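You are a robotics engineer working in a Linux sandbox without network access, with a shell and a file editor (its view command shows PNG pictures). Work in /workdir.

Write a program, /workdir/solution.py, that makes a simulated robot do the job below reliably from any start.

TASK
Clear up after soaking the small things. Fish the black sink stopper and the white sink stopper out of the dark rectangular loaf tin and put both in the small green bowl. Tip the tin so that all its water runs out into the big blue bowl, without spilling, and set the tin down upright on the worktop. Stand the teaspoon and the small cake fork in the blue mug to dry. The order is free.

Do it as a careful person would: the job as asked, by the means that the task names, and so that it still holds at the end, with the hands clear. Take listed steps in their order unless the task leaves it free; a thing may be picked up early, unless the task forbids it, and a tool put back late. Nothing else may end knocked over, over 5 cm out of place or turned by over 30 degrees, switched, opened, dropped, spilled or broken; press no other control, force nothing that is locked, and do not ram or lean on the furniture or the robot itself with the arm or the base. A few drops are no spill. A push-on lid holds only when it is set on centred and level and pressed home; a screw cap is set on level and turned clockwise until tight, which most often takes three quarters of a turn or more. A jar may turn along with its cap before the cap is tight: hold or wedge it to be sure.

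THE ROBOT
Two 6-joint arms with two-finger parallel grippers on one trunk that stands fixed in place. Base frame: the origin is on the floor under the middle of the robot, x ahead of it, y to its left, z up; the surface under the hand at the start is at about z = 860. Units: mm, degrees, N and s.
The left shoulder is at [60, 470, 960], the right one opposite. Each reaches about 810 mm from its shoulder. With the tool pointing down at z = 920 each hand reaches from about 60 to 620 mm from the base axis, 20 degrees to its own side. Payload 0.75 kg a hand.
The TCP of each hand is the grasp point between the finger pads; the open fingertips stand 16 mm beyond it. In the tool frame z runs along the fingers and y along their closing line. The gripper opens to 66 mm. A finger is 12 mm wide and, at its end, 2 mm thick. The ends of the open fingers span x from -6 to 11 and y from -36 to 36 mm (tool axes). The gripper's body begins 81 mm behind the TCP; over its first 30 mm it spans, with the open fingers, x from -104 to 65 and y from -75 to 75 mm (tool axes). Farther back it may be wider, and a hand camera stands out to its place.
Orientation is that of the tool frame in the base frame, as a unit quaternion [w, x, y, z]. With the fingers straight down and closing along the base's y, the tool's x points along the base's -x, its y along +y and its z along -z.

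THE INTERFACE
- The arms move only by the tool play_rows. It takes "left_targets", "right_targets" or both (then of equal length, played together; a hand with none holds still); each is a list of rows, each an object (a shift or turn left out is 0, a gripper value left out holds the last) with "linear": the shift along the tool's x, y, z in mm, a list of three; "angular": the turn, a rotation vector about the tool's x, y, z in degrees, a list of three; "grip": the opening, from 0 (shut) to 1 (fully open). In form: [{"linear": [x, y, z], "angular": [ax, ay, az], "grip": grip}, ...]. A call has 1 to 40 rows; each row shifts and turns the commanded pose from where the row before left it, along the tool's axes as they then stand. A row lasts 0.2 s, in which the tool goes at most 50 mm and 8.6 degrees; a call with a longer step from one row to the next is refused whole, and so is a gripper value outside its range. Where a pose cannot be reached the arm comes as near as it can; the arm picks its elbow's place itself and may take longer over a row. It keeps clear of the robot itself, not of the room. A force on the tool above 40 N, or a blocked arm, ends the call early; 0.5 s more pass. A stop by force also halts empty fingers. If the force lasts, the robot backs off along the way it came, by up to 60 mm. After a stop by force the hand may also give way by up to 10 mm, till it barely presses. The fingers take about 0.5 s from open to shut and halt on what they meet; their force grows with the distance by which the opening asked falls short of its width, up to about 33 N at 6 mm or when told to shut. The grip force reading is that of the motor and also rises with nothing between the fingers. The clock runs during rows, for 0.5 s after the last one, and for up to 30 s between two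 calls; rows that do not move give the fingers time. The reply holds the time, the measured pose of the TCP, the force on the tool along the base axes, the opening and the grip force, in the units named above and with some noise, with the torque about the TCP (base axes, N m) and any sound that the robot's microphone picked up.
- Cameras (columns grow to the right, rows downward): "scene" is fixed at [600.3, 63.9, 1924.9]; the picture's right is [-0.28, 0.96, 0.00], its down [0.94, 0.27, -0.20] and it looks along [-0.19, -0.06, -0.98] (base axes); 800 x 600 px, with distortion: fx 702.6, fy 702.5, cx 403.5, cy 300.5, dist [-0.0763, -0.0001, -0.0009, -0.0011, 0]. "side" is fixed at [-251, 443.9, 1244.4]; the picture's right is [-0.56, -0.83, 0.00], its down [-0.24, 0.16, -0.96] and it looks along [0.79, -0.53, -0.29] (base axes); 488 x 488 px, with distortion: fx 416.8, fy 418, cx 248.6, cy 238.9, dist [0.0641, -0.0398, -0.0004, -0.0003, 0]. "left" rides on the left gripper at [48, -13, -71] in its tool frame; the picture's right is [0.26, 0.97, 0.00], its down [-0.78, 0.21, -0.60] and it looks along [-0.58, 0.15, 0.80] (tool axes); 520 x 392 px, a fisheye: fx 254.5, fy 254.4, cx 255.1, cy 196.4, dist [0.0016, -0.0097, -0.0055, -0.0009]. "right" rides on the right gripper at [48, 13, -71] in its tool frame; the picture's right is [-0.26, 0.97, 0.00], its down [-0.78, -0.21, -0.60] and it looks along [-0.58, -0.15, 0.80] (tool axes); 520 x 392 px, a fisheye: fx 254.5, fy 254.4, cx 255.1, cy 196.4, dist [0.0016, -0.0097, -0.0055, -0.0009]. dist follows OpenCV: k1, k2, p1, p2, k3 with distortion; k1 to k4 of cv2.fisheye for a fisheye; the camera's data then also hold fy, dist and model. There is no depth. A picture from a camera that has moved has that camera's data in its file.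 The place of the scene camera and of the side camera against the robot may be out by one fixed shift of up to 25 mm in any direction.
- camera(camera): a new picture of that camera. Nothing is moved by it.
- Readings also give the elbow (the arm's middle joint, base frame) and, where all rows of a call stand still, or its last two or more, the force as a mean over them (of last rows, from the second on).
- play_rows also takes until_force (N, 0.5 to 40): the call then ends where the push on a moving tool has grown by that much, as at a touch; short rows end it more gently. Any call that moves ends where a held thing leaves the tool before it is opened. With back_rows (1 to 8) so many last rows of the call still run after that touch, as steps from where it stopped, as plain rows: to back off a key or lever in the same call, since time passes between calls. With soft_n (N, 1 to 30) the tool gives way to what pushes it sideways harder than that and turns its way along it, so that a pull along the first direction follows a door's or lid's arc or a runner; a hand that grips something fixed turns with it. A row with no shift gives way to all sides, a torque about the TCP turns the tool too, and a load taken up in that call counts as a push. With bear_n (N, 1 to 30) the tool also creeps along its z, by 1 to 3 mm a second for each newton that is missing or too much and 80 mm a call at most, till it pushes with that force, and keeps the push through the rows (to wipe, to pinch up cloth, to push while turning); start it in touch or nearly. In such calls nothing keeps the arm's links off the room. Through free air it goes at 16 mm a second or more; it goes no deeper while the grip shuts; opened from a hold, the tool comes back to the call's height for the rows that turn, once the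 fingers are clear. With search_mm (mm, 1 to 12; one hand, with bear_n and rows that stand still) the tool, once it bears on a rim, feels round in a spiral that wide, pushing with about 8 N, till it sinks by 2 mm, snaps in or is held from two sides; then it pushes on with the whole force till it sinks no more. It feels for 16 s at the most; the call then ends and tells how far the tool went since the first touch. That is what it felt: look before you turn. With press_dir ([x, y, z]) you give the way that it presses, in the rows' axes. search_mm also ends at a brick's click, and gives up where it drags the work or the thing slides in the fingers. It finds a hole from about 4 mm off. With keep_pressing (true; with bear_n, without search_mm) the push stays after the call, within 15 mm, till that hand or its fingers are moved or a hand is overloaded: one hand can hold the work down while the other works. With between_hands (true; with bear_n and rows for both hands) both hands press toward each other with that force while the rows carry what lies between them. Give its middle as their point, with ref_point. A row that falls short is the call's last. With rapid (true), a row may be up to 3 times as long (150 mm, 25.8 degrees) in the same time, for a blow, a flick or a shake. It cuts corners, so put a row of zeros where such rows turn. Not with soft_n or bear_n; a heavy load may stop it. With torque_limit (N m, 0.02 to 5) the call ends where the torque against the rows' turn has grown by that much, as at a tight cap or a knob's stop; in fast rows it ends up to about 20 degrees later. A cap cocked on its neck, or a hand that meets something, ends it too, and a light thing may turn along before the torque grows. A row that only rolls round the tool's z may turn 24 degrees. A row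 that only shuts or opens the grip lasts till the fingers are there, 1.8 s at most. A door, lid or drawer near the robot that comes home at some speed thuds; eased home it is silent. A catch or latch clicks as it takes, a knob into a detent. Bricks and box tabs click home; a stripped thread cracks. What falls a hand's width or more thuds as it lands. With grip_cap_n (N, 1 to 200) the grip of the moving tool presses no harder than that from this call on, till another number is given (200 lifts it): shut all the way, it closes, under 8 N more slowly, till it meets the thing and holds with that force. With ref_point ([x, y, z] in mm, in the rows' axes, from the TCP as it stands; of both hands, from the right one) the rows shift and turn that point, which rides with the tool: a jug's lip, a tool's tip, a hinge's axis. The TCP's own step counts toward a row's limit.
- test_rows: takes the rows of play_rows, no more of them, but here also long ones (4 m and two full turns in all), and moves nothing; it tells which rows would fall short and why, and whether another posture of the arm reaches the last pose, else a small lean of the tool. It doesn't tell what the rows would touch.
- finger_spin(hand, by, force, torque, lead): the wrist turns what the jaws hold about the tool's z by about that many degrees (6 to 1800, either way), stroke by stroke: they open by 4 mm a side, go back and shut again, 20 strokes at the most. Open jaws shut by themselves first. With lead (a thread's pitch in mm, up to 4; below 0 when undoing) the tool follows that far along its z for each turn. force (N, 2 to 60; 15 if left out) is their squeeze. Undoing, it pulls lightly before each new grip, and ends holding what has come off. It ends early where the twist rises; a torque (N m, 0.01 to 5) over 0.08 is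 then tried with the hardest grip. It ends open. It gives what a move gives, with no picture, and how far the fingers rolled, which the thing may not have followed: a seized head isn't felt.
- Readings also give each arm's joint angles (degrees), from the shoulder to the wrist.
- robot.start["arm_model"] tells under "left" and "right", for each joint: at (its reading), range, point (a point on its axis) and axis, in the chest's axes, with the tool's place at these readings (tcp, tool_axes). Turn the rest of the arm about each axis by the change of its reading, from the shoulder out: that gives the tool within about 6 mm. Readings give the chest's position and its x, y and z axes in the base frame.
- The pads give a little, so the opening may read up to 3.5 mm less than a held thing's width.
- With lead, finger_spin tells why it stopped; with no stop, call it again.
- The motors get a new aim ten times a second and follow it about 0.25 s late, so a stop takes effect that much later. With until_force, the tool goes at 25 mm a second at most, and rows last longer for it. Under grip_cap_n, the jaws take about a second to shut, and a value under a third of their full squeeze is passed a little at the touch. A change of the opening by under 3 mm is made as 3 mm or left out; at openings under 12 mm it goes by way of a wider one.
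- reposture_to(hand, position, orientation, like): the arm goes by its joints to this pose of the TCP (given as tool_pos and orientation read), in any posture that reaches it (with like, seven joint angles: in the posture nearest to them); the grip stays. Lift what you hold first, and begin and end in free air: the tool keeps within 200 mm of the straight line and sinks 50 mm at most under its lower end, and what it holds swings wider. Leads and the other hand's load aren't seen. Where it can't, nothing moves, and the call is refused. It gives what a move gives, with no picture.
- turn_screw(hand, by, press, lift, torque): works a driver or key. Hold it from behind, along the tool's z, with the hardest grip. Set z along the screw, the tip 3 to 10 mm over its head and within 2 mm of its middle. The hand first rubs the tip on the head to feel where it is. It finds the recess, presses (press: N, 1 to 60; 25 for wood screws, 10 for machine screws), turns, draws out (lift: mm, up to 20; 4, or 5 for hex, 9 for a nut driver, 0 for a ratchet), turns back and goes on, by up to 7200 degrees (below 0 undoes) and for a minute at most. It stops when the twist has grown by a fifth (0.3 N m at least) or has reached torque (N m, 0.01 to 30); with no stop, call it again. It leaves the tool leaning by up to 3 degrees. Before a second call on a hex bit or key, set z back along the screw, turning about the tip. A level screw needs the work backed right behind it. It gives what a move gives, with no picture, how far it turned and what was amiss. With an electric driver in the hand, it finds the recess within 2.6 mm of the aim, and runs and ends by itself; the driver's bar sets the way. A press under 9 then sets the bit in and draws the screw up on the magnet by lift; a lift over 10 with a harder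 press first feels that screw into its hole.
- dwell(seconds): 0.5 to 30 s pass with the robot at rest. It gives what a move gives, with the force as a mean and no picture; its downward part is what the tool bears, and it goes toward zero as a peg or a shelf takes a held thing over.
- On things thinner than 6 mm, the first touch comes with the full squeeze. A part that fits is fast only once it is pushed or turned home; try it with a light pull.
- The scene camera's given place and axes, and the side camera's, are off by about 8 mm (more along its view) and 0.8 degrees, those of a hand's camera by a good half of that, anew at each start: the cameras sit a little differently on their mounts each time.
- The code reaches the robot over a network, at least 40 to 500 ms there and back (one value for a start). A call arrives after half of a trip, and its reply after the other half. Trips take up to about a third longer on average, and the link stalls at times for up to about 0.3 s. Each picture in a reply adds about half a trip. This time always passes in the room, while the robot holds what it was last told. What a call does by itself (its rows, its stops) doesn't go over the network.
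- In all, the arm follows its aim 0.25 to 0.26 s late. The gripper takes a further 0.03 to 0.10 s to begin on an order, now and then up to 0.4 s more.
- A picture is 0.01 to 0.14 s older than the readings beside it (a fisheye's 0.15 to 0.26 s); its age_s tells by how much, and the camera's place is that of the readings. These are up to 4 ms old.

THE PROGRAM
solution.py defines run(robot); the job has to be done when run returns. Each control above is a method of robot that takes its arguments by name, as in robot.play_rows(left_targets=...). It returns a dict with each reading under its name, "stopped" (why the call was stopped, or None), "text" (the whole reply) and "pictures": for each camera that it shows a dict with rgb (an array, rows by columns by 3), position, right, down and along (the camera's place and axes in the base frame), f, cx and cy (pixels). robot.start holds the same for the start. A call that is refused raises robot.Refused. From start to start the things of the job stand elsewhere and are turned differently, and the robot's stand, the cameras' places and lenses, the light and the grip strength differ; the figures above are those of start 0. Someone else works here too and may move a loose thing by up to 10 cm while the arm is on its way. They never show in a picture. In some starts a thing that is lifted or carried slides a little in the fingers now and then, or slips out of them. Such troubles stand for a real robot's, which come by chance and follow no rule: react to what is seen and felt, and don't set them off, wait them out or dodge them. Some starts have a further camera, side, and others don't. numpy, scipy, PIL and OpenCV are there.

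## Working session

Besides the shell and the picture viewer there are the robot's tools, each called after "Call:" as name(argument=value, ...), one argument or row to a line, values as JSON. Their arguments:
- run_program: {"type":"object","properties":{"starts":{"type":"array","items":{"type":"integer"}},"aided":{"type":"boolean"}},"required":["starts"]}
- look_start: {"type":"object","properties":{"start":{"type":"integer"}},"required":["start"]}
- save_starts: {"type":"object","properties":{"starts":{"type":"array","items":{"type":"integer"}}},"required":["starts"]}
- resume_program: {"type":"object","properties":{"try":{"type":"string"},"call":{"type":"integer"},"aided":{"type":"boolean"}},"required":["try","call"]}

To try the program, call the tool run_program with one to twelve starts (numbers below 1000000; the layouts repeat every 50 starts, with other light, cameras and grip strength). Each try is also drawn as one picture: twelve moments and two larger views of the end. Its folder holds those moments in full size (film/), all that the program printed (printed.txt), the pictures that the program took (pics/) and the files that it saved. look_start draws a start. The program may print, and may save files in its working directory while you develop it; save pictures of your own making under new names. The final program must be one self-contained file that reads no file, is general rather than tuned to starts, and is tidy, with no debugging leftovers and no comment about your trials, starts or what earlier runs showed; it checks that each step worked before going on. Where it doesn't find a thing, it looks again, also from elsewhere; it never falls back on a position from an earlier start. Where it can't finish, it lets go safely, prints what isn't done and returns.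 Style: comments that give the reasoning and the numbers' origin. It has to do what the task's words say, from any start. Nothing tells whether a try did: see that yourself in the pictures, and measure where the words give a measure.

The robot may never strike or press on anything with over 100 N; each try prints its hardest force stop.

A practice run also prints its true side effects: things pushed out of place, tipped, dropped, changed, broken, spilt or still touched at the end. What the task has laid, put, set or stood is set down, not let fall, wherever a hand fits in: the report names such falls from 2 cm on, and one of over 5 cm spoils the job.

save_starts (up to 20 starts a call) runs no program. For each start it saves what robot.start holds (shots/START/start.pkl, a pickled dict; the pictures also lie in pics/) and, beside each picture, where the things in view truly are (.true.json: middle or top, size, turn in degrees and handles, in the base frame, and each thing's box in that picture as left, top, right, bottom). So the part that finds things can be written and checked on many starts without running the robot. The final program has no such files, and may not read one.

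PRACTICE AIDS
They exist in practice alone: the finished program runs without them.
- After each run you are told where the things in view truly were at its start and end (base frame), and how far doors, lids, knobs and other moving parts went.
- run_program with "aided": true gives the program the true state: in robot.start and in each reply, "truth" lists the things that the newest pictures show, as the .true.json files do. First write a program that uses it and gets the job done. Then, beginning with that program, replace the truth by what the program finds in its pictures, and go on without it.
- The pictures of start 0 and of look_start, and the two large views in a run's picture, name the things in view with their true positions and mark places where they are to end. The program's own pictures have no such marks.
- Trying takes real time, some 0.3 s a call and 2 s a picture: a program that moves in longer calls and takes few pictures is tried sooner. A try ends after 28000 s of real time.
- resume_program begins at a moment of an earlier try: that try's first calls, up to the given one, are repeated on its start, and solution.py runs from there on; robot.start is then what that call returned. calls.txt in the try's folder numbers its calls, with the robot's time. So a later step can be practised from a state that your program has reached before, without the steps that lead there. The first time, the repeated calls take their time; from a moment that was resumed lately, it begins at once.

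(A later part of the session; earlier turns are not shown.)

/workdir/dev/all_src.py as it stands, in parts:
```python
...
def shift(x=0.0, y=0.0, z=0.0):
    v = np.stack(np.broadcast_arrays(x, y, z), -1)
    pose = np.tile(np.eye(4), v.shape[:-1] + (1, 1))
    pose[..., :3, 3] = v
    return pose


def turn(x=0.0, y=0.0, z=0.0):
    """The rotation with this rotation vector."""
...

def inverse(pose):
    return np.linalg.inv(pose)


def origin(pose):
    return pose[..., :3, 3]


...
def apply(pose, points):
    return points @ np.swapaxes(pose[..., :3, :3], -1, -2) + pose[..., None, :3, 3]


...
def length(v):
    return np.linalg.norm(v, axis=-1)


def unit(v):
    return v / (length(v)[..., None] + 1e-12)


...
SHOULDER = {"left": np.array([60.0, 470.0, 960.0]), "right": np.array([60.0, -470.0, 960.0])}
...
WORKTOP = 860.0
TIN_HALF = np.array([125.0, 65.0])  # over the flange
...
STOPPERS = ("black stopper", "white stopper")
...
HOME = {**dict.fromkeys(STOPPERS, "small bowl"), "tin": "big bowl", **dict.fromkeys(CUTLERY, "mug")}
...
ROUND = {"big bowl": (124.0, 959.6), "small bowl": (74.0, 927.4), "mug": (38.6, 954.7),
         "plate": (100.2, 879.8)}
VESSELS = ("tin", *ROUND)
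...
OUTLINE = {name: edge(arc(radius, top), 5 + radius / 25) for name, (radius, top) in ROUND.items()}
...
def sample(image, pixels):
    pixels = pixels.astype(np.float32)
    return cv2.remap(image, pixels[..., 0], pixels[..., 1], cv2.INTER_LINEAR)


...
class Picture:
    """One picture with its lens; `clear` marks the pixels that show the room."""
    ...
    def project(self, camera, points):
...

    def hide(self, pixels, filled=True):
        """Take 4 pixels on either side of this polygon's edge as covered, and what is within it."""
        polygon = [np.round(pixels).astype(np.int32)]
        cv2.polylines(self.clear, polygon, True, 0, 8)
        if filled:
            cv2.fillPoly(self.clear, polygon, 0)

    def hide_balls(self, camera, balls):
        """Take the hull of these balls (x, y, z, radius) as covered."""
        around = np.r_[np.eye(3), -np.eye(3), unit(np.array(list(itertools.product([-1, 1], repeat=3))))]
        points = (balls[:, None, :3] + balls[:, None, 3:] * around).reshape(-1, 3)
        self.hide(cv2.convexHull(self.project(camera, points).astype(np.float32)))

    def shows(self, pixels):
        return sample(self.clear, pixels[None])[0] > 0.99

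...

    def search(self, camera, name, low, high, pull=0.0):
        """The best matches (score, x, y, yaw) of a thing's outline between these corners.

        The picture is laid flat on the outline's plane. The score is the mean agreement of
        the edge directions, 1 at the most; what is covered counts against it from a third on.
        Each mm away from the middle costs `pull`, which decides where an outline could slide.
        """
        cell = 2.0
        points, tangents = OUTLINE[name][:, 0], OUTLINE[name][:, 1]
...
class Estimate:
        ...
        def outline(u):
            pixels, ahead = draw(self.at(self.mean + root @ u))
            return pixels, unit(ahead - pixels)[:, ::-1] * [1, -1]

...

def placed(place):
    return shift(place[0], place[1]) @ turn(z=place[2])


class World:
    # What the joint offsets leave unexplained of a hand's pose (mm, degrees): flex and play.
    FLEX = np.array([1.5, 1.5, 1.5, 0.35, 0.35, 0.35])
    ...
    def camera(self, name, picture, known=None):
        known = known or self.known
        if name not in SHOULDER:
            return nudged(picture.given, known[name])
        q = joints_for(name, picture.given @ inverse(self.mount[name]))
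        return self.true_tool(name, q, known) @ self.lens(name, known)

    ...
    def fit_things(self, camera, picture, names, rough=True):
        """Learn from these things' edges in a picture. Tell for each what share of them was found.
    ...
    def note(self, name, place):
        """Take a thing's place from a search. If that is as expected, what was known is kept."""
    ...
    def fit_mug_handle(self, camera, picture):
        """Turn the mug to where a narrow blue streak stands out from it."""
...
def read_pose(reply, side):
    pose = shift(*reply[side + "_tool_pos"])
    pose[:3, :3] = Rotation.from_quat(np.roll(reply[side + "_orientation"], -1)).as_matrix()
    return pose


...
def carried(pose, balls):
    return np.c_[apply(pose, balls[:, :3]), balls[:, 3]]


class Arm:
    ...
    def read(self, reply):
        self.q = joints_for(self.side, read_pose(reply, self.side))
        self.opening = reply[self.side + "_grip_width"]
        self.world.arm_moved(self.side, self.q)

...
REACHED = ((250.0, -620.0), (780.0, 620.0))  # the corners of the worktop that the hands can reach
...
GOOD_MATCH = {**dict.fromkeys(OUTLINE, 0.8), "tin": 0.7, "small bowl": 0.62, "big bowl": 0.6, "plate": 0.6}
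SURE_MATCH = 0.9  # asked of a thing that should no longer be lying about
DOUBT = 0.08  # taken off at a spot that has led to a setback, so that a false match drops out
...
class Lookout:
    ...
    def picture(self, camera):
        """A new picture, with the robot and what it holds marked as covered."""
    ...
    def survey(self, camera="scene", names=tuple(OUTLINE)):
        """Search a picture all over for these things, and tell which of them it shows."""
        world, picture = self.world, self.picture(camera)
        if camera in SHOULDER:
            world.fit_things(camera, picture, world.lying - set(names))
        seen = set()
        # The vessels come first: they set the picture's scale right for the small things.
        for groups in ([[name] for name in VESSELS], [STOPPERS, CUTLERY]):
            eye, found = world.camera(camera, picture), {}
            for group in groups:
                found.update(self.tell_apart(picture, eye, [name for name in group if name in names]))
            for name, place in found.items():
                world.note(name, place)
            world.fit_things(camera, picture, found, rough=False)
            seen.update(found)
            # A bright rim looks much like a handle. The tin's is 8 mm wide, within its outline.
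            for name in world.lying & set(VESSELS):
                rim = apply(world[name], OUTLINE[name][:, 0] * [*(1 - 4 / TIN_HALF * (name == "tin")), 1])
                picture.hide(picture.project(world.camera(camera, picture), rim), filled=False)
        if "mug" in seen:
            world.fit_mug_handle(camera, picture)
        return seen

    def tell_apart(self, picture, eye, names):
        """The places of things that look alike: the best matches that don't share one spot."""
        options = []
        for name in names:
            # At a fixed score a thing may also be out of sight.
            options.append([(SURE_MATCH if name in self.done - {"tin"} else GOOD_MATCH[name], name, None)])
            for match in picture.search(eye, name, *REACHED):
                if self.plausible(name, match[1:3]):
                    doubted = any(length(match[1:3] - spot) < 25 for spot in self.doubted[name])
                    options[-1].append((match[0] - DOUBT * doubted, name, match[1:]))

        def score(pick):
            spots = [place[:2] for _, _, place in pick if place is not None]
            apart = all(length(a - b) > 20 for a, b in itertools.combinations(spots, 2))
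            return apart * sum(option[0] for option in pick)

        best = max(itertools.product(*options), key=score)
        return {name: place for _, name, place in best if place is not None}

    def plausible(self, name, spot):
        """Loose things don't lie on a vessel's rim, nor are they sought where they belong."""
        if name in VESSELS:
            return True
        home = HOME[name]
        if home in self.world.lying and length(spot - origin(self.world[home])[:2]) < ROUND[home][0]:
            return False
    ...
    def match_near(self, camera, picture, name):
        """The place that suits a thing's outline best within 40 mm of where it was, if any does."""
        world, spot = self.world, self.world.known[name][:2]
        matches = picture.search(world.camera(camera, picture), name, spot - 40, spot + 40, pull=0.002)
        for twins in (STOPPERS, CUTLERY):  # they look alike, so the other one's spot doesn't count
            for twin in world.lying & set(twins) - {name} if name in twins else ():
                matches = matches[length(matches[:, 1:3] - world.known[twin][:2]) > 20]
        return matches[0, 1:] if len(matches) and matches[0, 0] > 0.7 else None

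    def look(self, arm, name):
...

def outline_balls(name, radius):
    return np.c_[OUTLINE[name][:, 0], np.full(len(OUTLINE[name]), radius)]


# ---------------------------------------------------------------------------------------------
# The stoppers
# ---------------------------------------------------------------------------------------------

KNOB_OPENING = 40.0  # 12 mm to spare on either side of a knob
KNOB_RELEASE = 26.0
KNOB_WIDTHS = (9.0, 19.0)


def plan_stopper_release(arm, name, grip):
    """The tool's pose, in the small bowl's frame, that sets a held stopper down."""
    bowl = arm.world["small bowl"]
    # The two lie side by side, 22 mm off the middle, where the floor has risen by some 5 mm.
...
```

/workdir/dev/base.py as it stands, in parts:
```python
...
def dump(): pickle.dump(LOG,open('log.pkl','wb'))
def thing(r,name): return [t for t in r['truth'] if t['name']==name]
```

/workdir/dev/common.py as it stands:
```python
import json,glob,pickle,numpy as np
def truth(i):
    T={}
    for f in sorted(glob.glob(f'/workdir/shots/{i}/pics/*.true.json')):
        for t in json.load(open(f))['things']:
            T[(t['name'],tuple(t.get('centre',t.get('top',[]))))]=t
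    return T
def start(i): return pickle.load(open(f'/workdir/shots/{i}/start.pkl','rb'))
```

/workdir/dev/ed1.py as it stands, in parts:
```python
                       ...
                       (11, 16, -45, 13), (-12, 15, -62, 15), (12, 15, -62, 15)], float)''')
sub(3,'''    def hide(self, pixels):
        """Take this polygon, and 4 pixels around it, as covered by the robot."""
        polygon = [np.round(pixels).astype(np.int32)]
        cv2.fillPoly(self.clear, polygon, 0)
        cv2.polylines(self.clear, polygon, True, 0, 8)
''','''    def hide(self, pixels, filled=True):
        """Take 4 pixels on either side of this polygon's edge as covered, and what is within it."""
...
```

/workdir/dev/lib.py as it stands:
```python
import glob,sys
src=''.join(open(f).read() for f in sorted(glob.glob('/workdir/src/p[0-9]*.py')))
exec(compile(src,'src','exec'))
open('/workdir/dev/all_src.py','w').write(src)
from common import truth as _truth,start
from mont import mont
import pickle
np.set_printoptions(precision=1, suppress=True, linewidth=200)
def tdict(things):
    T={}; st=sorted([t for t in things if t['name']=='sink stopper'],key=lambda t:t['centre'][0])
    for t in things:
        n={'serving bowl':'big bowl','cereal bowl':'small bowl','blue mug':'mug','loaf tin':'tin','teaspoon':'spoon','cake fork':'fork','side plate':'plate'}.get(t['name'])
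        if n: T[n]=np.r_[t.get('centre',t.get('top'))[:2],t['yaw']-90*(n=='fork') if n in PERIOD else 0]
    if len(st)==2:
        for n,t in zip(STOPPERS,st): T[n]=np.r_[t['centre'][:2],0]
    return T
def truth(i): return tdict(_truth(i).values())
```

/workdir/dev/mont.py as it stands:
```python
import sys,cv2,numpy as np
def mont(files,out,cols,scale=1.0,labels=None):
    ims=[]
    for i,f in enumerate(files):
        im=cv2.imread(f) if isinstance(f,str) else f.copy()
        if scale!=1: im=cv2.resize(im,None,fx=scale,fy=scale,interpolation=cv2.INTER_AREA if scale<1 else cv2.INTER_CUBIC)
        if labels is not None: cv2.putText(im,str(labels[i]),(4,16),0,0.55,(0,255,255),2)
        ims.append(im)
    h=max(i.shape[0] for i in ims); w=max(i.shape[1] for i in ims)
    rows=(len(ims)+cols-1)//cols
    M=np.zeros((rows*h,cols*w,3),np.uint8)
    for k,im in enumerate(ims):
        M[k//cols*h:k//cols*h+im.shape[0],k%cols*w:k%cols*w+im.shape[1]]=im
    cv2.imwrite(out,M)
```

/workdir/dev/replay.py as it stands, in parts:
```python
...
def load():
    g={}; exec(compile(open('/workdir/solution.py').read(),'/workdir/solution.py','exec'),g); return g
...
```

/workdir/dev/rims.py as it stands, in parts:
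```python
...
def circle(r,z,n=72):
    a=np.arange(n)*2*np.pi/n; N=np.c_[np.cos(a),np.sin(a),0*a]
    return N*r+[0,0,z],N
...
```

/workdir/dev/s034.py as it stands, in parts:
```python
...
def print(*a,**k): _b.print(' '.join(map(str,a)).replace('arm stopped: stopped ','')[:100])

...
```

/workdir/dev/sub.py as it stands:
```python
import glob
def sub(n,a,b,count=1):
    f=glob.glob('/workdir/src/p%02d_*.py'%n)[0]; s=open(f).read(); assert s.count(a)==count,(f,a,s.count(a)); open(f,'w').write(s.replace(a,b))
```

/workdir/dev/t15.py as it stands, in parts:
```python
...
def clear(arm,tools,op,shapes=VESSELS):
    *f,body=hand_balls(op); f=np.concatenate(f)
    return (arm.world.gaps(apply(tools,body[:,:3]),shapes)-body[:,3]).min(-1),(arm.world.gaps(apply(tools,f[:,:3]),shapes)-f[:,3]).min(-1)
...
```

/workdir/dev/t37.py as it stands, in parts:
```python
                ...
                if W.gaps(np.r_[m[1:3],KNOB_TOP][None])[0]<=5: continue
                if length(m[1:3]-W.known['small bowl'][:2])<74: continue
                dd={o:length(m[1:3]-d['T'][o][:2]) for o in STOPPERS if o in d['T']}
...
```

View /workdir/dev/z.png

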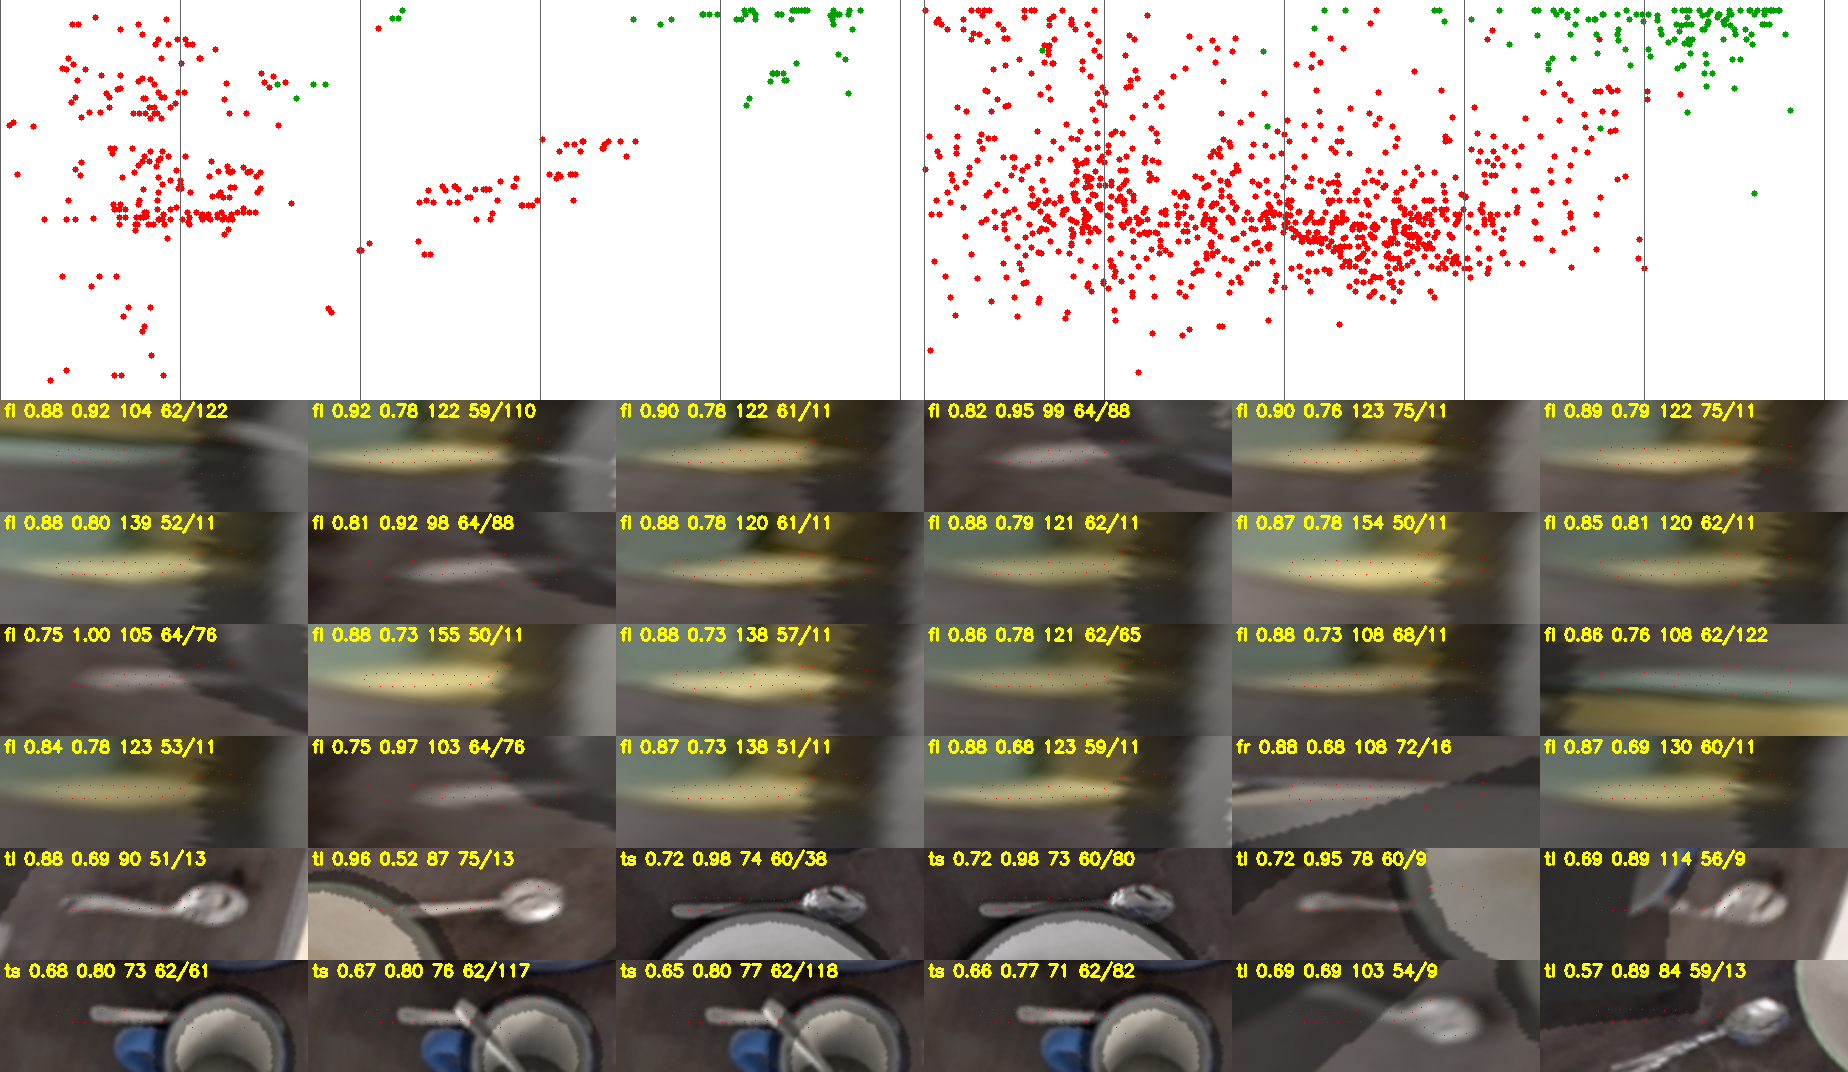

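```bash
cd /workdir/dev; python - <<'E'
import glob,pickle
for f in sorted(glob.glob('/tmp/set_*.pkl')):
    D=pickle.load(open(f,'rb'))
    for d in D:
        m={'tin','big bowl','small bowl','mug','plate'}-set(d['vessels'])
        if m: print(d['run'],d['i'],d['cam'],m,d['T'].get('small bowl'))
E
sed -i "s/if length(m\[1:3\]-W.known\['small bowl'\]\[:2\])<74/if length(m[1:3]-d['T']['small bowl'][:2])<74/" t37.py; python t37.py
```

```text
032_start52 7 scene {'small bowl'} [360.  89.   0.]
032_start52 9 left {'small bowl'} [360.  89.   0.]
032_start52 11 left {'small bowl'} [360.  89.   0.]
032_start52 13 left {'small bowl'} [360.  89.   0.]
032_start52 16 right {'small bowl'} [360.  89.   0.]
032_start52 18 right {'small bowl'} [360.  89.   0.]
032_start52 20 right {'small bowl'} [360.  89.   0.]
034_start59 7 scene {'small bowl'} [317. 198.   0.]
034_start59 9 left {'small bowl'} [317. 198.   0.]
034_start59 11 left {'small bowl'} [317. 198.   0.]
034_start59 13 left {'small bowl'} [317. 198.   0.]
034_start59 16 right {'small bowl'} [317. 198.   0.]
034_start59 18 right {'small bowl'} [317. 198.   0.]
034_start59 20 right {'small bowl'} [317. 198.   0.]
034_start59 22 scene {'small bowl'} [317. 198.   0.]
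034_start59 35 scene {'small bowl'} [317. 198.   0.]
034_start59 50 scene {'small bowl'} [317. 198.   0.]
034_start59 78 scene {'small bowl'} [317. 198.   0.]
034_start59 79 scene {'small bowl'} [317. 198.   0.]
034_start59 97 scene {'small bowl'} [317. 198.   0.]
034_start59 106 scene {'small bowl'} [317. 198.   0.]
034_start59 108 left {'small bowl'} [317. 198.   0.]
034_start59 110 left {'small bowl'} [317. 198.   0.]
034_start59 126 scene {'small bowl'} [317. 198.   0.]
034_start59 128 left {'small bowl'} [317. 198.   0.]
034_start59 130 left {'small bowl'} [317. 198.   0.]
034_start59 132 left {'small bowl'} [317. 198.   0.]
034_start59 134 left {'small bowl'} [317. 198.   0.]
034_start68 7 scene {'mug'} [312. 120.   0.]
034_start68 9 left {'mug'} [312. 120.   0.]
034_start68 11 left {'mug'} [312. 120.   0.]
034_start68 13 left {'mug'} [312. 120.   0.]
034_start68 16 right {'mug'} [312. 120.   0.]
034_start68 18 right {'mug'} [312. 120.   0.]
034_start68 20 right {'mug'} [312. 120.   0.]
1 black stopper true 46 [0.94 0.94 0.95 0.96 0.97 0.98 0.98]Traceback (most recent call last):
  File "/workdir/dev/t37.py", line 20, in <module>
    print(scene,n,kind,len(s),np.percentile(s,[0,5,25,50,75,95,100]))
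                              ~~~~~~~~~~~~~^^^^^^^^^^^^^^^^^^^^^^^^^
    return _quantile_unchecked(
        a, q, axis, out, overwrite_input, method, keepdims, weights)
    return _ureduce(a,
                    func=_quantile_ureduce_func,
    ...<5 lines>...
                    overwrite_input=overwrite_input,
                    method=method)
    r = func(a, **kwargs)
    result = _quantile(arr,
                       quantiles=q,
    ...<2 lines>...
                       out=out,
                       weights=wgt)
    slices_having_nans = np.isnan(arr[-1, ...])
                                  ~~~^^^^^^^^^
IndexError: index -1 is out of bounds for axis 0 with size 0
```

```bash
cd /workdir/dev; sed -i "s/print(scene,n,kind,len(s),np.percentile(s,\[0,5,25,50,75,95,100\]))/print(scene,n,kind,len(s),np.percentile(s,[0,5,25,50,75,95,100]) if len(s) else '')/" t37.py; python t37.py && cp z.png m1.png; cat > t38.py <<'E'
from lib import *
ims=[];lab=[]
for run,i,n in (('032_start52',7,'small bowl'),('032_start52',22,'small bowl'),('034_start59',7,'small bowl'),('034_start59',22,'small bowl'),('034_start68',7,'mug'),('034_start68',22,'mug')):
    d=[d for d in pickle.load(open(f'/tmp/set_{run}.pkl','rb')) if d['i']==i]
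    if not d: continue
    d=d[0]; p=Picture.__new__(Picture); p.__dict__.update(d['p']); t=d['T'][n]
    L=pickle.load(open(f'/workdir/runs/{run}/rec.pkl','rb')); q=Picture(L[i][2]['pictures']['scene']); q.clear=p.clear
    for e,nm in ((p.given,'given'),(d['eye'],'fit')): print(run,i,nm,t,np.round(q.search(e,n,*REACHED)[:2],2).tolist())
    c=p.project(d['eye'],np.array([[*t[:2],930.]]))[0].astype(int); x=np.clip(c[0]-80,0,640); y=np.clip(c[1]-80,0,440)
    im=(255*(p.rgb[...,::-1]/255.)**.7*(.6+.4*p.clear[...,None])).astype('uint8')[y:y+160,x:x+160]; ims.append(cv2.resize(im,None,fx=1.9,fy=1.9)); lab.append(f'{run} {i}')
mont(ims,'m0.png',6,1,lab); a,b=cv2.imread('m1.png'),cv2.imread('m0.png'); w=a.shape[1]; cv2.imwrite('z.png',np.r_[a,cv2.resize(b,(w,b.shape[0]*w//b.shape[1]))])
E
python t38.py
```

```text
1 black stopper true 46 [0.94 0.94 0.95 0.96 0.97 0.98 0.98]
1 black stopper twin 0 
1 black stopper false 30 [0.5  0.5  0.51 0.52 0.55 0.61 0.65]
1 white stopper true 46 [0.91 0.91 0.97 0.98 0.98 0.98 0.98]
1 white stopper twin 0 
1 white stopper false 269 [0.51 0.53 0.55 0.57 0.61 0.66 0.76]
0 black stopper true 61 [0.52 0.58 0.75 0.79 0.81 0.85 0.88]
0 black stopper twin 0 
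0 black stopper false 184 [0.5  0.5  0.51 0.53 0.57 0.63 0.71]
0 white stopper true 73 [0.59 0.64 0.91 0.96 0.97 0.98 0.98]
0 white stopper twin 0 
0 white stopper false 724 [0.5  0.52 0.55 0.58 0.62 0.71 0.88]
032_start52 7 given [360.  89.   0.] [[0.61, 390.0, 130.0, 0.0]]
032_start52 7 fit [360.  89.   0.] [[0.61, 386.0, 108.0, 0.0]]
034_start59 7 given [317. 198.   0.] [[0.6, 322.0, 224.0, 0.0]]
034_start59 7 fit [317. 198.   0.] [[0.6, 318.0, 220.0, 0.0]]
034_start59 22 given [317. 198.   0.] [[0.6, 322.0, 224.0, 0.0]]
034_start59 22 fit [317. 198.   0.] [[0.59, 314.0, 194.0, 0.0]]
034_start68 7 given [500. -60.   0.] [[0.74, 770.0, -22.0, 0.0], [0.63, 484.0, -58.0, 0.0]]
034_start68 7 fit [500. -60.   0.] [[0.99, 498.0, -54.0, 0.0], [0.77, 776.0, -20.0, 0.0]]
034_start68 22 given [500. -60.   0.] [[0.75, 770.0, -22.0, 0.0], [0.55, 768.0, -62.0, 0.0]]
034_start68 22 fit [500. -60.   0.] [[0.78, 774.0, -30.0, 0.0], [0.58, 546.0, 124.0, 0.0]]
```

View /workdir/dev/z.png

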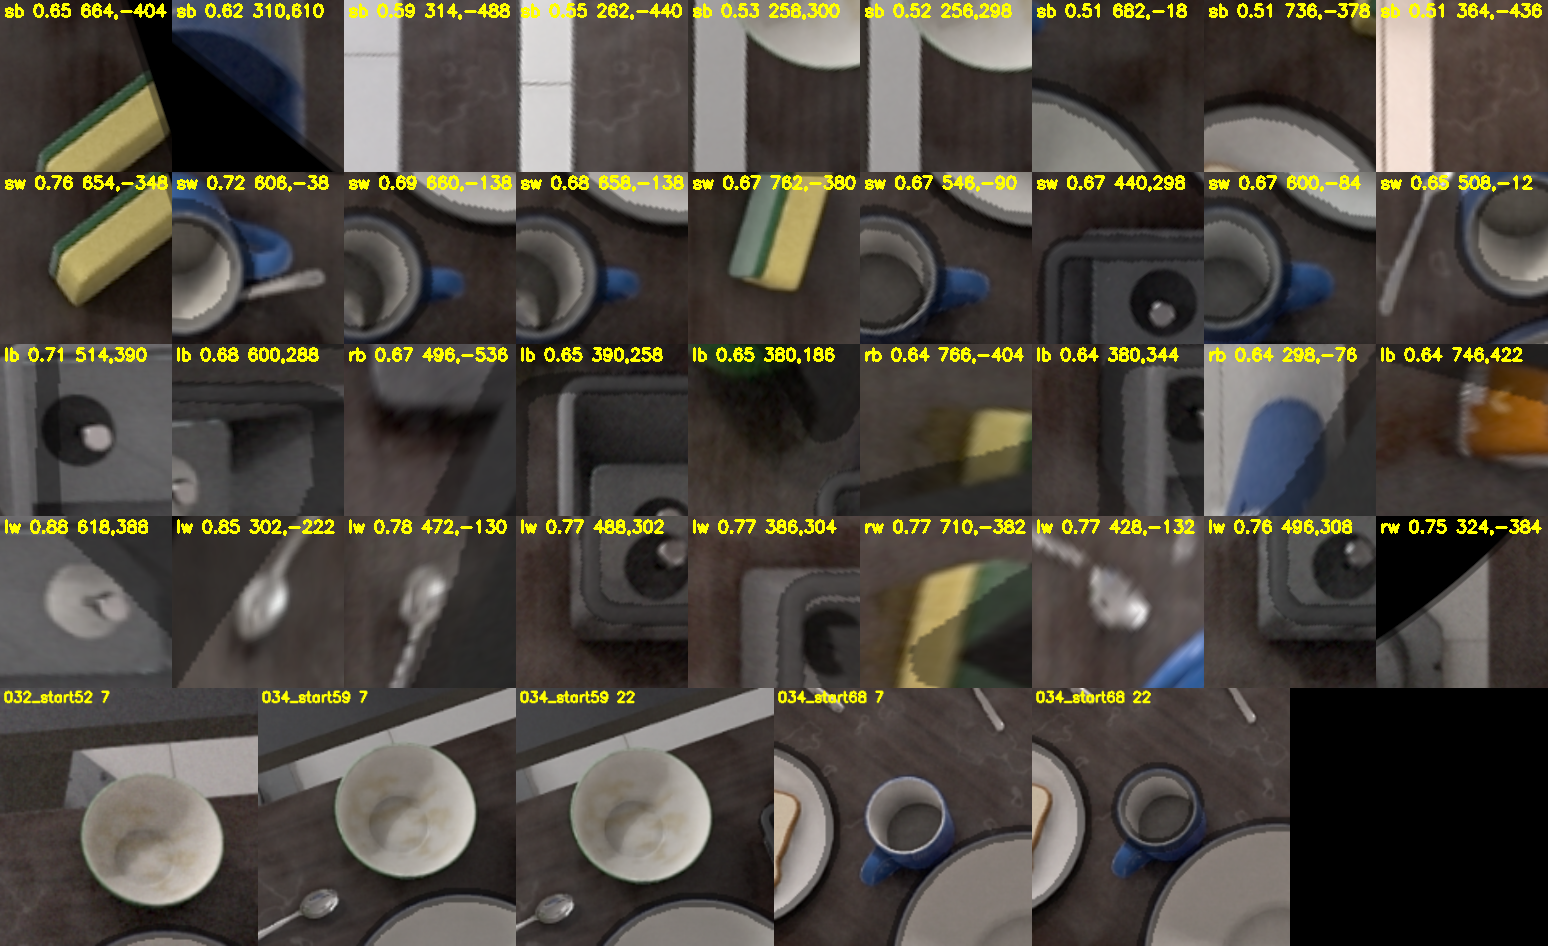

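```bash
cd /workdir/dev; cat > t39.py <<'E'
"""first-survey scene pictures of all runs -> /tmp/first.pkl"""
from lib import *
out={}
for f in sorted(glob.glob('/workdir/runs/0[1-3]*/rec.pkl')):
    run=f.split('/')[-2]
    if run<'019': continue
    s=run.split('start')[1]
    if s in out: continue
    L=pickle.load(open(f,'rb')); I=[i for i,x in enumerate(L) if x[0]=='camera' and x[1]['camera']=='scene']
    if not I: continue
    i=I[0]; T={}
    for k in range(i+1):
        if L[k][2].get('truth'): T.update(tdict(L[k][2]['truth']))
    if 'tin' in T: out[s]=(run,i,L[i][2]['pictures']['scene'],T,{s_:read_pose(L[i][2],s_) for s_ in SHOULDER if s_+'_tool_pos' in L[i][2]})
pickle.dump(out,open('/tmp/first.pkl','wb')); print(len(out),list(out))
E
python t39.py; cat > t40.py <<'E'
from lib import *
F=pickle.load(open('/tmp/first.pkl','rb'))
if len(sys.argv)>1: exec(sys.argv[1])
for n in ROUND:
    tr=[];fa=[]
    for s,(run,i,d,T,_) in F.items():
        p=Picture(d); M=p.search(p.given,n,*REACHED)
        t=T.get(n)
        if t is None and n=='plate': t=T['tin']+[135,-540,0]
        if t is None: continue
        near=length(M[:,1:3]-t[:2])<60
        tr.append((M[near,0].max() if near.any() else 0,s)); fa.append((M[~near,0].max() if (~near).any() else 0,s))
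    print(n,'true',' '.join('%.2f/%s'%x for x in sorted(tr)[:9]),'med %.2f'%np.median([x[0] for x in tr])); print('   false',' '.join('%.2f/%s'%x for x in sorted(fa)[::-1][:9]))
E
python t40.py
```

```text
44 ['10', '11', '12', '20', '22', '29', '31', '33', '39', '5', '7', '9', '13', '14', '15', '16', '17', '18', '19', '21', '23', '24', '25', '26', '27', '37', '51', '52', '54', '56', '57', '50', '53', '55', '58', '59', '60', '61', '62', '64', '66', '68', '72', '75']
big bowl true 0.74/68 0.81/72 0.83/56 0.83/5 0.84/55 0.85/58 0.87/14 0.89/22 0.93/64 med 1.00
   false 0.00/9 0.00/75 0.00/72 0.00/7 0.00/68 0.00/66 0.00/64 0.00/62 0.00/61
small bowl true 0.60/59 0.61/52 0.61/26 0.62/18 0.63/62 0.64/9 0.70/7 0.70/21 0.73/31 med 0.98
   false 0.72/29 0.63/25 0.60/22 0.58/5 0.52/55 0.51/72 0.51/14 0.00/9 0.00/75
mug true 0.63/68 0.70/56 0.73/27 0.80/72 0.88/64 0.90/53 0.91/18 0.93/33 0.95/7 med 0.98
   false 0.81/61 0.79/7 0.78/26 0.77/53 0.77/5 0.75/21 0.74/68 0.73/22 0.73/16
plate true 0.73/7 0.99/27 0.99/72 1.00/54 1.00/68 1.00/64 1.00/53 1.00/12 1.00/29 med 1.00
   false 0.53/24 0.00/9 0.00/75 0.00/72 0.00/7 0.00/68 0.00/66 0.00/64 0.00/62
```

```bash
cd /workdir/dev; python - <<'E'
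from sub import sub
sub(6,'''        seen = set()
        # The vessels come first: they set the picture's scale right for the small things.
        for groups in ([[name] for name in VESSELS], [STOPPERS, CUTLERY]):
            eye, found = world.camera(camera, picture), {}
            for group in groups:
                found.update(self.tell_apart(picture, eye, [name for name in group if name in names]))
            for name, place in found.items():
                world.note(name, place)
            world.fit_things(camera, picture, found, rough=False)
            seen.update(found)
            # A bright rim looks much like a handle. The tin's is 8 mm wide, within its outline.
            for name in world.lying & set(VESSELS):
                rim = apply(world[name], OUTLINE[name][:, 0] * [*(1 - 4 / TIN_HALF * (name == "tin")), 1])
                picture.hide(picture.project(world.camera(camera, picture), rim), filled=False)
        if "mug" in seen:
            world.fit_mug_handle(camera, picture)
        return seen
''','''        seen = set()
        # The large vessels come first: they set the picture's scale right for the smaller things.
        for group in (("tin", "big bowl", "plate"), ("small bowl", "mug"), STOPPERS, CUTLERY):
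            eye = world.camera(camera, picture)
            if group == CUTLERY:  # a bright rim looks much like a handle
                for name in world.lying & set(VESSELS):
                    picture.hide_balls(eye, carried(world[name], vessel_balls(name)))
            found = self.tell_apart(picture, eye, [name for name in group if name in names])
            for name, place in found.items():
                world.note(name, place)
            world.fit_things(camera, picture, found, rough=False)
            seen.update(found)
        if "mug" in seen:
            world.fit_mug_handle(camera, picture)
        return seen
''')
sub(6,'''        """The places of things that look alike: the best matches that don't share one spot."""
        options = []
        for name in names:
            # At a fixed score a thing may also be out of sight.
            options.append([(SURE_MATCH if name in self.done - {"tin"} else GOOD_MATCH[name], name, None)])
            for match in picture.search(eye, name, *REACHED):
                if self.plausible(name, match[1:3]):
                    doubted = any(length(match[1:3] - spot) < 25 for spot in self.doubted[name])
                    options[-1].append((match[0] - DOUBT * doubted, name, match[1:]))

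        def score(pick):
            spots = [place[:2] for _, _, place in pick if place is not None]
            apart = all(length(a - b) > 20 for a, b in itertools.combinations(spots, 2))
            return apart * sum(option[0] for option in pick)

        best = max(itertools.product(*options), key=score)
        return {name: place for _, name, place in best if place is not None}

    def plausible(self, name, spot):
        """Loose things don't lie on a vessel's rim, nor are they sought where they belong."""
        if name in VESSELS:
            return True
        home = HOME[name]
''','''        """The places of these things: the best matches that don't share one spot."""
        options = []
        for name in names:
            # At a fixed score a thing may also be out of sight.
            options.append([(SURE_MATCH if name in self.done - {"tin"} else GOOD_MATCH[name], name, None)])
            for score, *place in picture.search(eye, name, *REACHED):
                if self.plausible(name, place, eye, names):
                    score -= DOUBT * any(length(place[:2] - spot) < 25 for spot in self.doubted[name])
                    if name in CUTLERY:
                        score -= (1 - picture.bare_around(eye, name, place)) / 2
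                    options[-1].append((score, name, place))

        def total(pick):
            things = [option[1:] for option in pick if option[2] is not None]
            apart = not any(coincide(*a, *b) for a, b in itertools.combinations(things, 2))
            return apart * sum(option[0] for option in pick)

        best = max(itertools.product(*options), key=total)
        return {name: place for _, name, place in best if place is not None}

    def is_free(self, name, place, sought):
        """Whether a place isn't that of another thing, apart from those that are being sought."""
        world = self.world
        return not any(coincide(name, place, other, world.known[other]) for other in world.lying - set(sought))

    def plausible(self, name, place, eye, sought):
        """Loose things don't lie on a vessel's rim, nor are they sought where they belong."""
        spot = np.array(place[:2])
        # From flatter than 30 degrees anything is drawn out into a streak.
        if unit(origin(eye) - [*spot, WORKTOP])[2] < 0.5:
            return False
        if name in VESSELS:
            return True
        if not self.is_free(name, place, [*sought, *VESSELS]):
            return False
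        home = HOME[name]
''')
sub(6,'''        for twins in (STOPPERS, CUTLERY):  # they look alike, so the other one's spot doesn't count
            for twin in world.lying & set(twins) - {name} if name in twins else ():
                matches = matches[length(matches[:, 1:3] - world.known[twin][:2]) > 20]
        return matches[0, 1:] if len(matches) and matches[0, 0] > 0.7 else None
''','''        places = [place for score, *place in matches if score > 0.7 and self.is_free(name, place, [name, *VESSELS])]
        return places[0] if places else None
''')
sub(6,'''def outline_balls(name, radius):
    return np.c_[OUTLINE[name][:, 0], np.full(len(OUTLINE[name]), radius)]
''','''def outline_balls(name, radius):
    return np.c_[OUTLINE[name][:, 0], np.full(len(OUTLINE[name]), radius)]


def vessel_balls(name):
    """A vessel's rim and its foot, which is under half as wide for the bowls and the plate."""
    rim = outline_balls(name, 0)
    foot = 1.0 if name == "mug" else 0.85 if name == "tin" else 0.45
    return np.r_[rim, rim * [foot, foot, 0, 0] + [0, 0, WORKTOP, 0]]


def coincide(name, place, other, its_place):
    """Whether two outlines run together for a quarter of their length, and so belong to one thing."""
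    a, b = apply(placed(place), OUTLINE[name][:, 0]), apply(placed(its_place), OUTLINE[other][:, 0])
    return np.mean(length(a[:, None, :2] - b[:, :2]).min(1) < 6) > 0.25
''')
sub(3,'''    def hide(self, pixels, filled=True):
        """Take 4 pixels on either side of this polygon's edge as covered, and what is within it."""
        polygon = [np.round(pixels).astype(np.int32)]
        cv2.polylines(self.clear, polygon, True, 0, 8)
        if filled:
            cv2.fillPoly(self.clear, polygon, 0)
''','''    def hide(self, pixels):
        """Take this polygon as covered, and 4 pixels around it."""
        polygon = [np.round(pixels).astype(np.int32)]
        cv2.polylines(self.clear, polygon, True, 0, 8)
        cv2.fillPoly(self.clear, polygon, 0)
''')
sub(3,'''    def search(self, camera, name, low, high, pull=0.0):''','''    def bare_around(self, camera, name, place):
        """What share of a line 7 mm outside a thing's outline shows one and the same dark ground.

        That tells cutlery from other bright streaks, such as a sponge's edge or a brush's handle.
        """
        points, tangents = OUTLINE[name].swapaxes(0, 1)
        pixels = self.project(camera, apply(placed(place), points + 7 * apply(turn(z=-90), tangents)))
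        colours = sample(cv2.GaussianBlur(np.sqrt(255 * self.rgb), (0, 0), 1), pixels[None])[0]
        colours = colours[self.shows(pixels)]
        if len(colours) < 10:
            return 0.0
        ground = np.median(colours[np.argsort(colours.sum(-1))[:len(colours) // 2]], 0)
        return np.mean(np.abs(colours - ground).max(-1) < 18)  # the wood's grain and shadows make less

    def search(self, camera, name, low, high, pull=0.0):''')
sub(4,'''def placed(place):
    return shift(place[0], place[1]) @ turn(z=place[2])


''','')
sub(1,'''def inverse(pose):''','''def placed(place):
    """The pose of a thing that stands at (x, y, yaw)."""
    return shift(place[0], place[1]) @ turn(z=place[2])


def inverse(pose):''')
E
cat > t41.py <<'E'
"""survey on the first pictures with the present source; all candidates' final scores"""
from lib import *
F=pickle.load(open('/tmp/first.pkl','rb')); part=int(sys.argv[1]); out=[]
class Rb: pass
se=Picture.search
for k,(s,(run,i,d,T,P)) in enumerate(F.items()):
    if k%2!=part: continue
    L=pickle.load(open(f'/workdir/runs/{run}/rec.pkl','rb')); r=Rb(); r.start=L[0][2]; r.camera=lambda camera:L[i][2]; K=Lookout(r)
    for a in K.arms.values(): a.read([x[2] for x in L[:i+1] if a.side+'_tool_pos' in x[2]][-1])
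    del L[i+1:]; T.setdefault('plate',T['tin']+[135,-540,0]); C={}
    def search(p,eye,name,*a,**kw):
        M=se(p,eye,name,*a,**kw); C[name]=[(m[0]-((1-p.bare_around(eye,name,m[1:]))/2 if name in CUTLERY else 0),*m[1:]) for m in M if K.plausible(name,m[1:],eye,OUTLINE)]; return M
    Picture.search=search; seen=K.survey()
    out.append((s,T,{n:K.world.known[n].copy() for n in seen},C))
pickle.dump(out,open(f'/tmp/first{part}.pkl','wb'))
E
cat > t42.py <<'E'
from lib import *
O=sum((pickle.load(open(f'/tmp/first{k}.pkl','rb')) for k in (0,1)),[])
for n in OUTLINE:
    tr=[];fa=[];bad=[]
    for s,T,K,C in O:
        if n not in T: continue
        M=np.array(C[n]+[(0,0,0,0)]); near=length(M[:,1:3]-T[n][:2])<55; tw=near.copy()
        for o in CUTLERY if n in CUTLERY else (): tw|=length(M[:,1:3]-T[o][:2])<90
        tr.append((M[near,0].max() if near.any() else 0,s)); j=np.argmax(M[:,0]*~tw); fa.append((M[j,0]*~tw[j],s,*M[j,1:3]))
        if n not in K or length(K[n][:2]-T[n][:2])>55: bad.append(s)
    print(n,'true',' '.join('%.2f/%s'%x for x in sorted(tr)[:8]),'med %.2f'%np.median([x[0] for x in tr]),'BAD',bad); print('   false',' '.join('%.2f/%s(%d,%d)'%x for x in sorted(fa)[::-1][:6]))
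E
time (python t41.py 0 & python t41.py 1; wait); python t42.py
```

```text
big bowl true 0.74/68 0.81/72 0.83/56 0.83/5 0.84/55 0.85/58 0.87/14 0.89/22 med 1.00 BAD []
   false 0.00/9(544,170) 0.00/75(566,132) 0.00/72(670,148) 0.00/7(568,184) 0.00/68(530,126) 0.00/66(614,130)
small bowl true 0.58/59 0.61/52 0.61/26 0.62/18 0.65/62 0.66/9 0.70/7 0.70/21 med 0.99 BAD ['18', '26', '52', '59']
   false 0.82/17(778,-92) 0.70/29(778,-24) 0.63/25(776,-60) 0.62/22(316,-194) 0.54/5(294,-6) 0.53/55(294,-212)
mug true 0.72/27 0.74/56 0.95/5 0.96/33 0.97/68 0.98/17 0.98/9 0.98/7 med 0.99 BAD ['27', '56']
   false 0.81/61(268,-262) 0.78/7(270,-150) 0.78/26(760,-82) 0.78/68(774,-20) 0.78/5(286,-16) 0.77/53(330,-156)
plate true 0.73/7 0.99/27 0.99/72 1.00/54 1.00/68 1.00/64 1.00/53 1.00/12 med 1.00 BAD []
   false 0.53/24(682,176) 0.00/9(618,-164) 0.00/75(652,-190) 0.00/72(746,-192) 0.00/7(634,-148) 0.00/68(602,-214)
tin true 0.68/9 0.70/68 0.72/62 0.81/58 0.82/26 0.83/53 0.84/52 0.87/17 med 0.97 BAD ['9']
   false 0.91/37(282,346) 0.85/14(316,318) 0.79/5(290,-122) 0.79/55(292,-342) 0.76/72(326,-410) 0.76/22(334,-248)
black stopper true 0.93/59 0.94/62 0.94/68 0.95/9 0.95/15 0.96/51 0.96/66 0.96/22 med 0.97 BAD []
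   false 0.64/23(610,538) 0.63/56(406,-40) 0.62/27(636,-58) 0.61/39(606,-18) 0.59/24(250,-504) 0.59/18(650,-364)
white stopper true 0.00/51 0.00/54 0.00/56 0.88/62 0.94/9 0.95/52 0.96/24 0.96/18 med 0.98 BAD ['51', '54', '56']
   false 0.78/17(772,406) 0.77/51(296,-268) 0.76/22(352,-224) 0.75/5(332,-24) 0.74/26(778,-108) 0.73/55(318,-294)
spoon true 0.00/51 0.00/52 0.00/54 0.00/56 0.76/7 0.82/27 0.88/53 0.90/59 med 0.95 BAD ['7', '51', '54', '52', '56']
   false 0.67/5(442,-42) 0.66/59(698,-370) 0.66/7(672,-390) 0.64/54(776,-404) 0.61/53(748,-482) 0.60/29(748,-236)
fork true 0.84/7 0.87/56 0.87/55 0.88/62 0.88/54 0.88/13 0.88/11 0.89/72 med 0.93 BAD []
   false 0.75/72(548,-60) 0.67/59(698,-370) 0.67/7(342,-606) 0.63/68(604,346) 0.63/17(770,-304) 0.62/58(250,-204)
real	1m27.948s
user	2m48.337s
sys	0m4.287s
```

```bash
cd /workdir/dev; sed -i "s#for f in sorted(glob.glob('/workdir/runs/0\[1-3\]\*/rec.pkl')):#for f in sorted(glob.glob('/workdir/runs/0[1-9]*/rec.pkl')):#; s#if run<'019': continue#if run<'019' or '027'<=run[:3]<='031' or run[:3]=='033': continue#" t39.py; python t39.py; (python t41.py 0 & python t41.py 1; wait); python t42.py; cat > t43.py <<'E'
from lib import *
O=sum((pickle.load(open(f'/tmp/first{k}.pkl','rb')) for k in (0,1)),[]); F=pickle.load(open('/tmp/first.pkl','rb'))
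ims=[];lab=[]
for n in ('tin','mug','small bowl'):
    tr=[];fa=[]
    for s,T,K,C in O:
        if n not in T: continue
        for m in C[n]: (tr if length(np.array(m[1:3])-T[n][:2])<55 else fa).append((m[0],s,m))
    for kind,v in (('T',sorted(tr)[:4]),('F',sorted(fa)[::-1][:5])):
        for sc,s,m in v:
            p=Picture(F[s][2]); px=p.project(p.given,apply(placed(m[1:]),OUTLINE[n][:,0])); c=px.mean(0).astype(int); h=110 if n=='tin' else 70
            im=np.pad((255*(p.rgb[...,::-1]/255.)**.7).astype('uint8'),((h,h),(h,h),(0,0)))[c[1]:c[1]+2*h,c[0]:c[0]+2*h]; im=cv2.resize(im,(200,200))
            for q in (px-c+h)*100/h: cv2.circle(im,(int(q[0]),int(q[1])),0,(0,0,255),-1)
            ims.append(im); lab.append('%s %.2f %s'%(kind,sc,s))
mont(ims,'z.png',9,1,lab)
E
python t43.py
```

```text
43 ['10', '11', '12', '20', '22', '29', '31', '33', '39', '5', '7', '9', '13', '14', '15', '16', '17', '18', '19', '21', '23', '24', '25', '26', '27', '50', '51', '52', '53', '54', '55', '56', '57', '58', '59', '60', '61', '62', '64', '66', '68', '72', '75']
big bowl true 0.74/68 0.81/72 0.83/56 0.83/5 0.84/55 0.85/58 0.87/14 0.89/22 med 1.00 BAD []
   false 0.00/9(544,170) 0.00/75(566,132) 0.00/72(670,148) 0.00/7(568,184) 0.00/68(530,126) 0.00/66(614,130)
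small bowl true 0.58/59 0.61/26 0.61/52 0.62/18 0.65/62 0.66/9 0.70/7 0.70/21 med 0.99 BAD ['59', '18', '26', '52']
   false 0.82/17(778,-92) 0.70/29(778,-24) 0.63/25(776,-60) 0.62/22(316,-194) 0.54/5(294,-6) 0.53/55(294,-212)
mug true 0.72/27 0.95/5 0.96/33 0.97/68 0.98/17 0.98/9 0.98/7 0.98/61 med 0.99 BAD ['27']
   false 0.81/61(268,-262) 0.80/52(314,-216) 0.78/7(270,-150) 0.78/26(760,-82) 0.78/68(774,-20) 0.78/5(286,-16)
plate true 0.73/7 0.99/27 0.99/72 1.00/54 1.00/68 1.00/64 1.00/53 1.00/12 med 1.00 BAD []
   false 0.53/24(682,176) 0.00/9(618,-164) 0.00/75(652,-190) 0.00/72(746,-192) 0.00/7(634,-148) 0.00/68(602,-214)
tin true 0.68/9 0.70/68 0.72/62 0.81/58 0.82/26 0.83/53 0.87/17 0.88/7 med 0.97 BAD ['9']
   false 0.85/14(316,318) 0.79/5(290,-122) 0.79/55(292,-342) 0.76/72(326,-410) 0.76/22(334,-248) 0.72/75(546,350)
black stopper true 0.93/59 0.94/62 0.94/68 0.95/9 0.95/15 0.96/51 0.96/66 0.96/22 med 0.97 BAD []
   false 0.64/23(610,538) 0.62/27(636,-58) 0.61/39(606,-18) 0.59/24(250,-504) 0.59/54(546,-438) 0.59/18(650,-364)
white stopper true 0.88/62 0.94/9 0.96/24 0.96/18 0.96/54 0.97/12 0.97/56 0.97/39 med 0.98 BAD []
   false 0.78/17(772,406) 0.76/22(352,-224) 0.76/51(296,-10) 0.75/5(332,-24) 0.74/26(778,-108) 0.73/55(318,-294)
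spoon true 0.76/7 0.82/27 0.88/53 0.89/56 0.90/59 0.90/20 0.90/51 0.92/9 med 0.96 BAD ['7']
   false 0.67/5(442,-42) 0.66/59(698,-370) 0.66/7(672,-390) 0.64/54(776,-404) 0.61/53(748,-482) 0.60/29(748,-236)
fork true 0.84/7 0.87/55 0.87/54 0.88/62 0.88/13 0.88/11 0.89/72 0.89/59 med 0.93 BAD []
   false 0.75/72(548,-60) 0.67/59(698,-370) 0.67/7(342,-606) 0.63/68(604,346) 0.63/17(770,-304) 0.62/58(250,-204)
```

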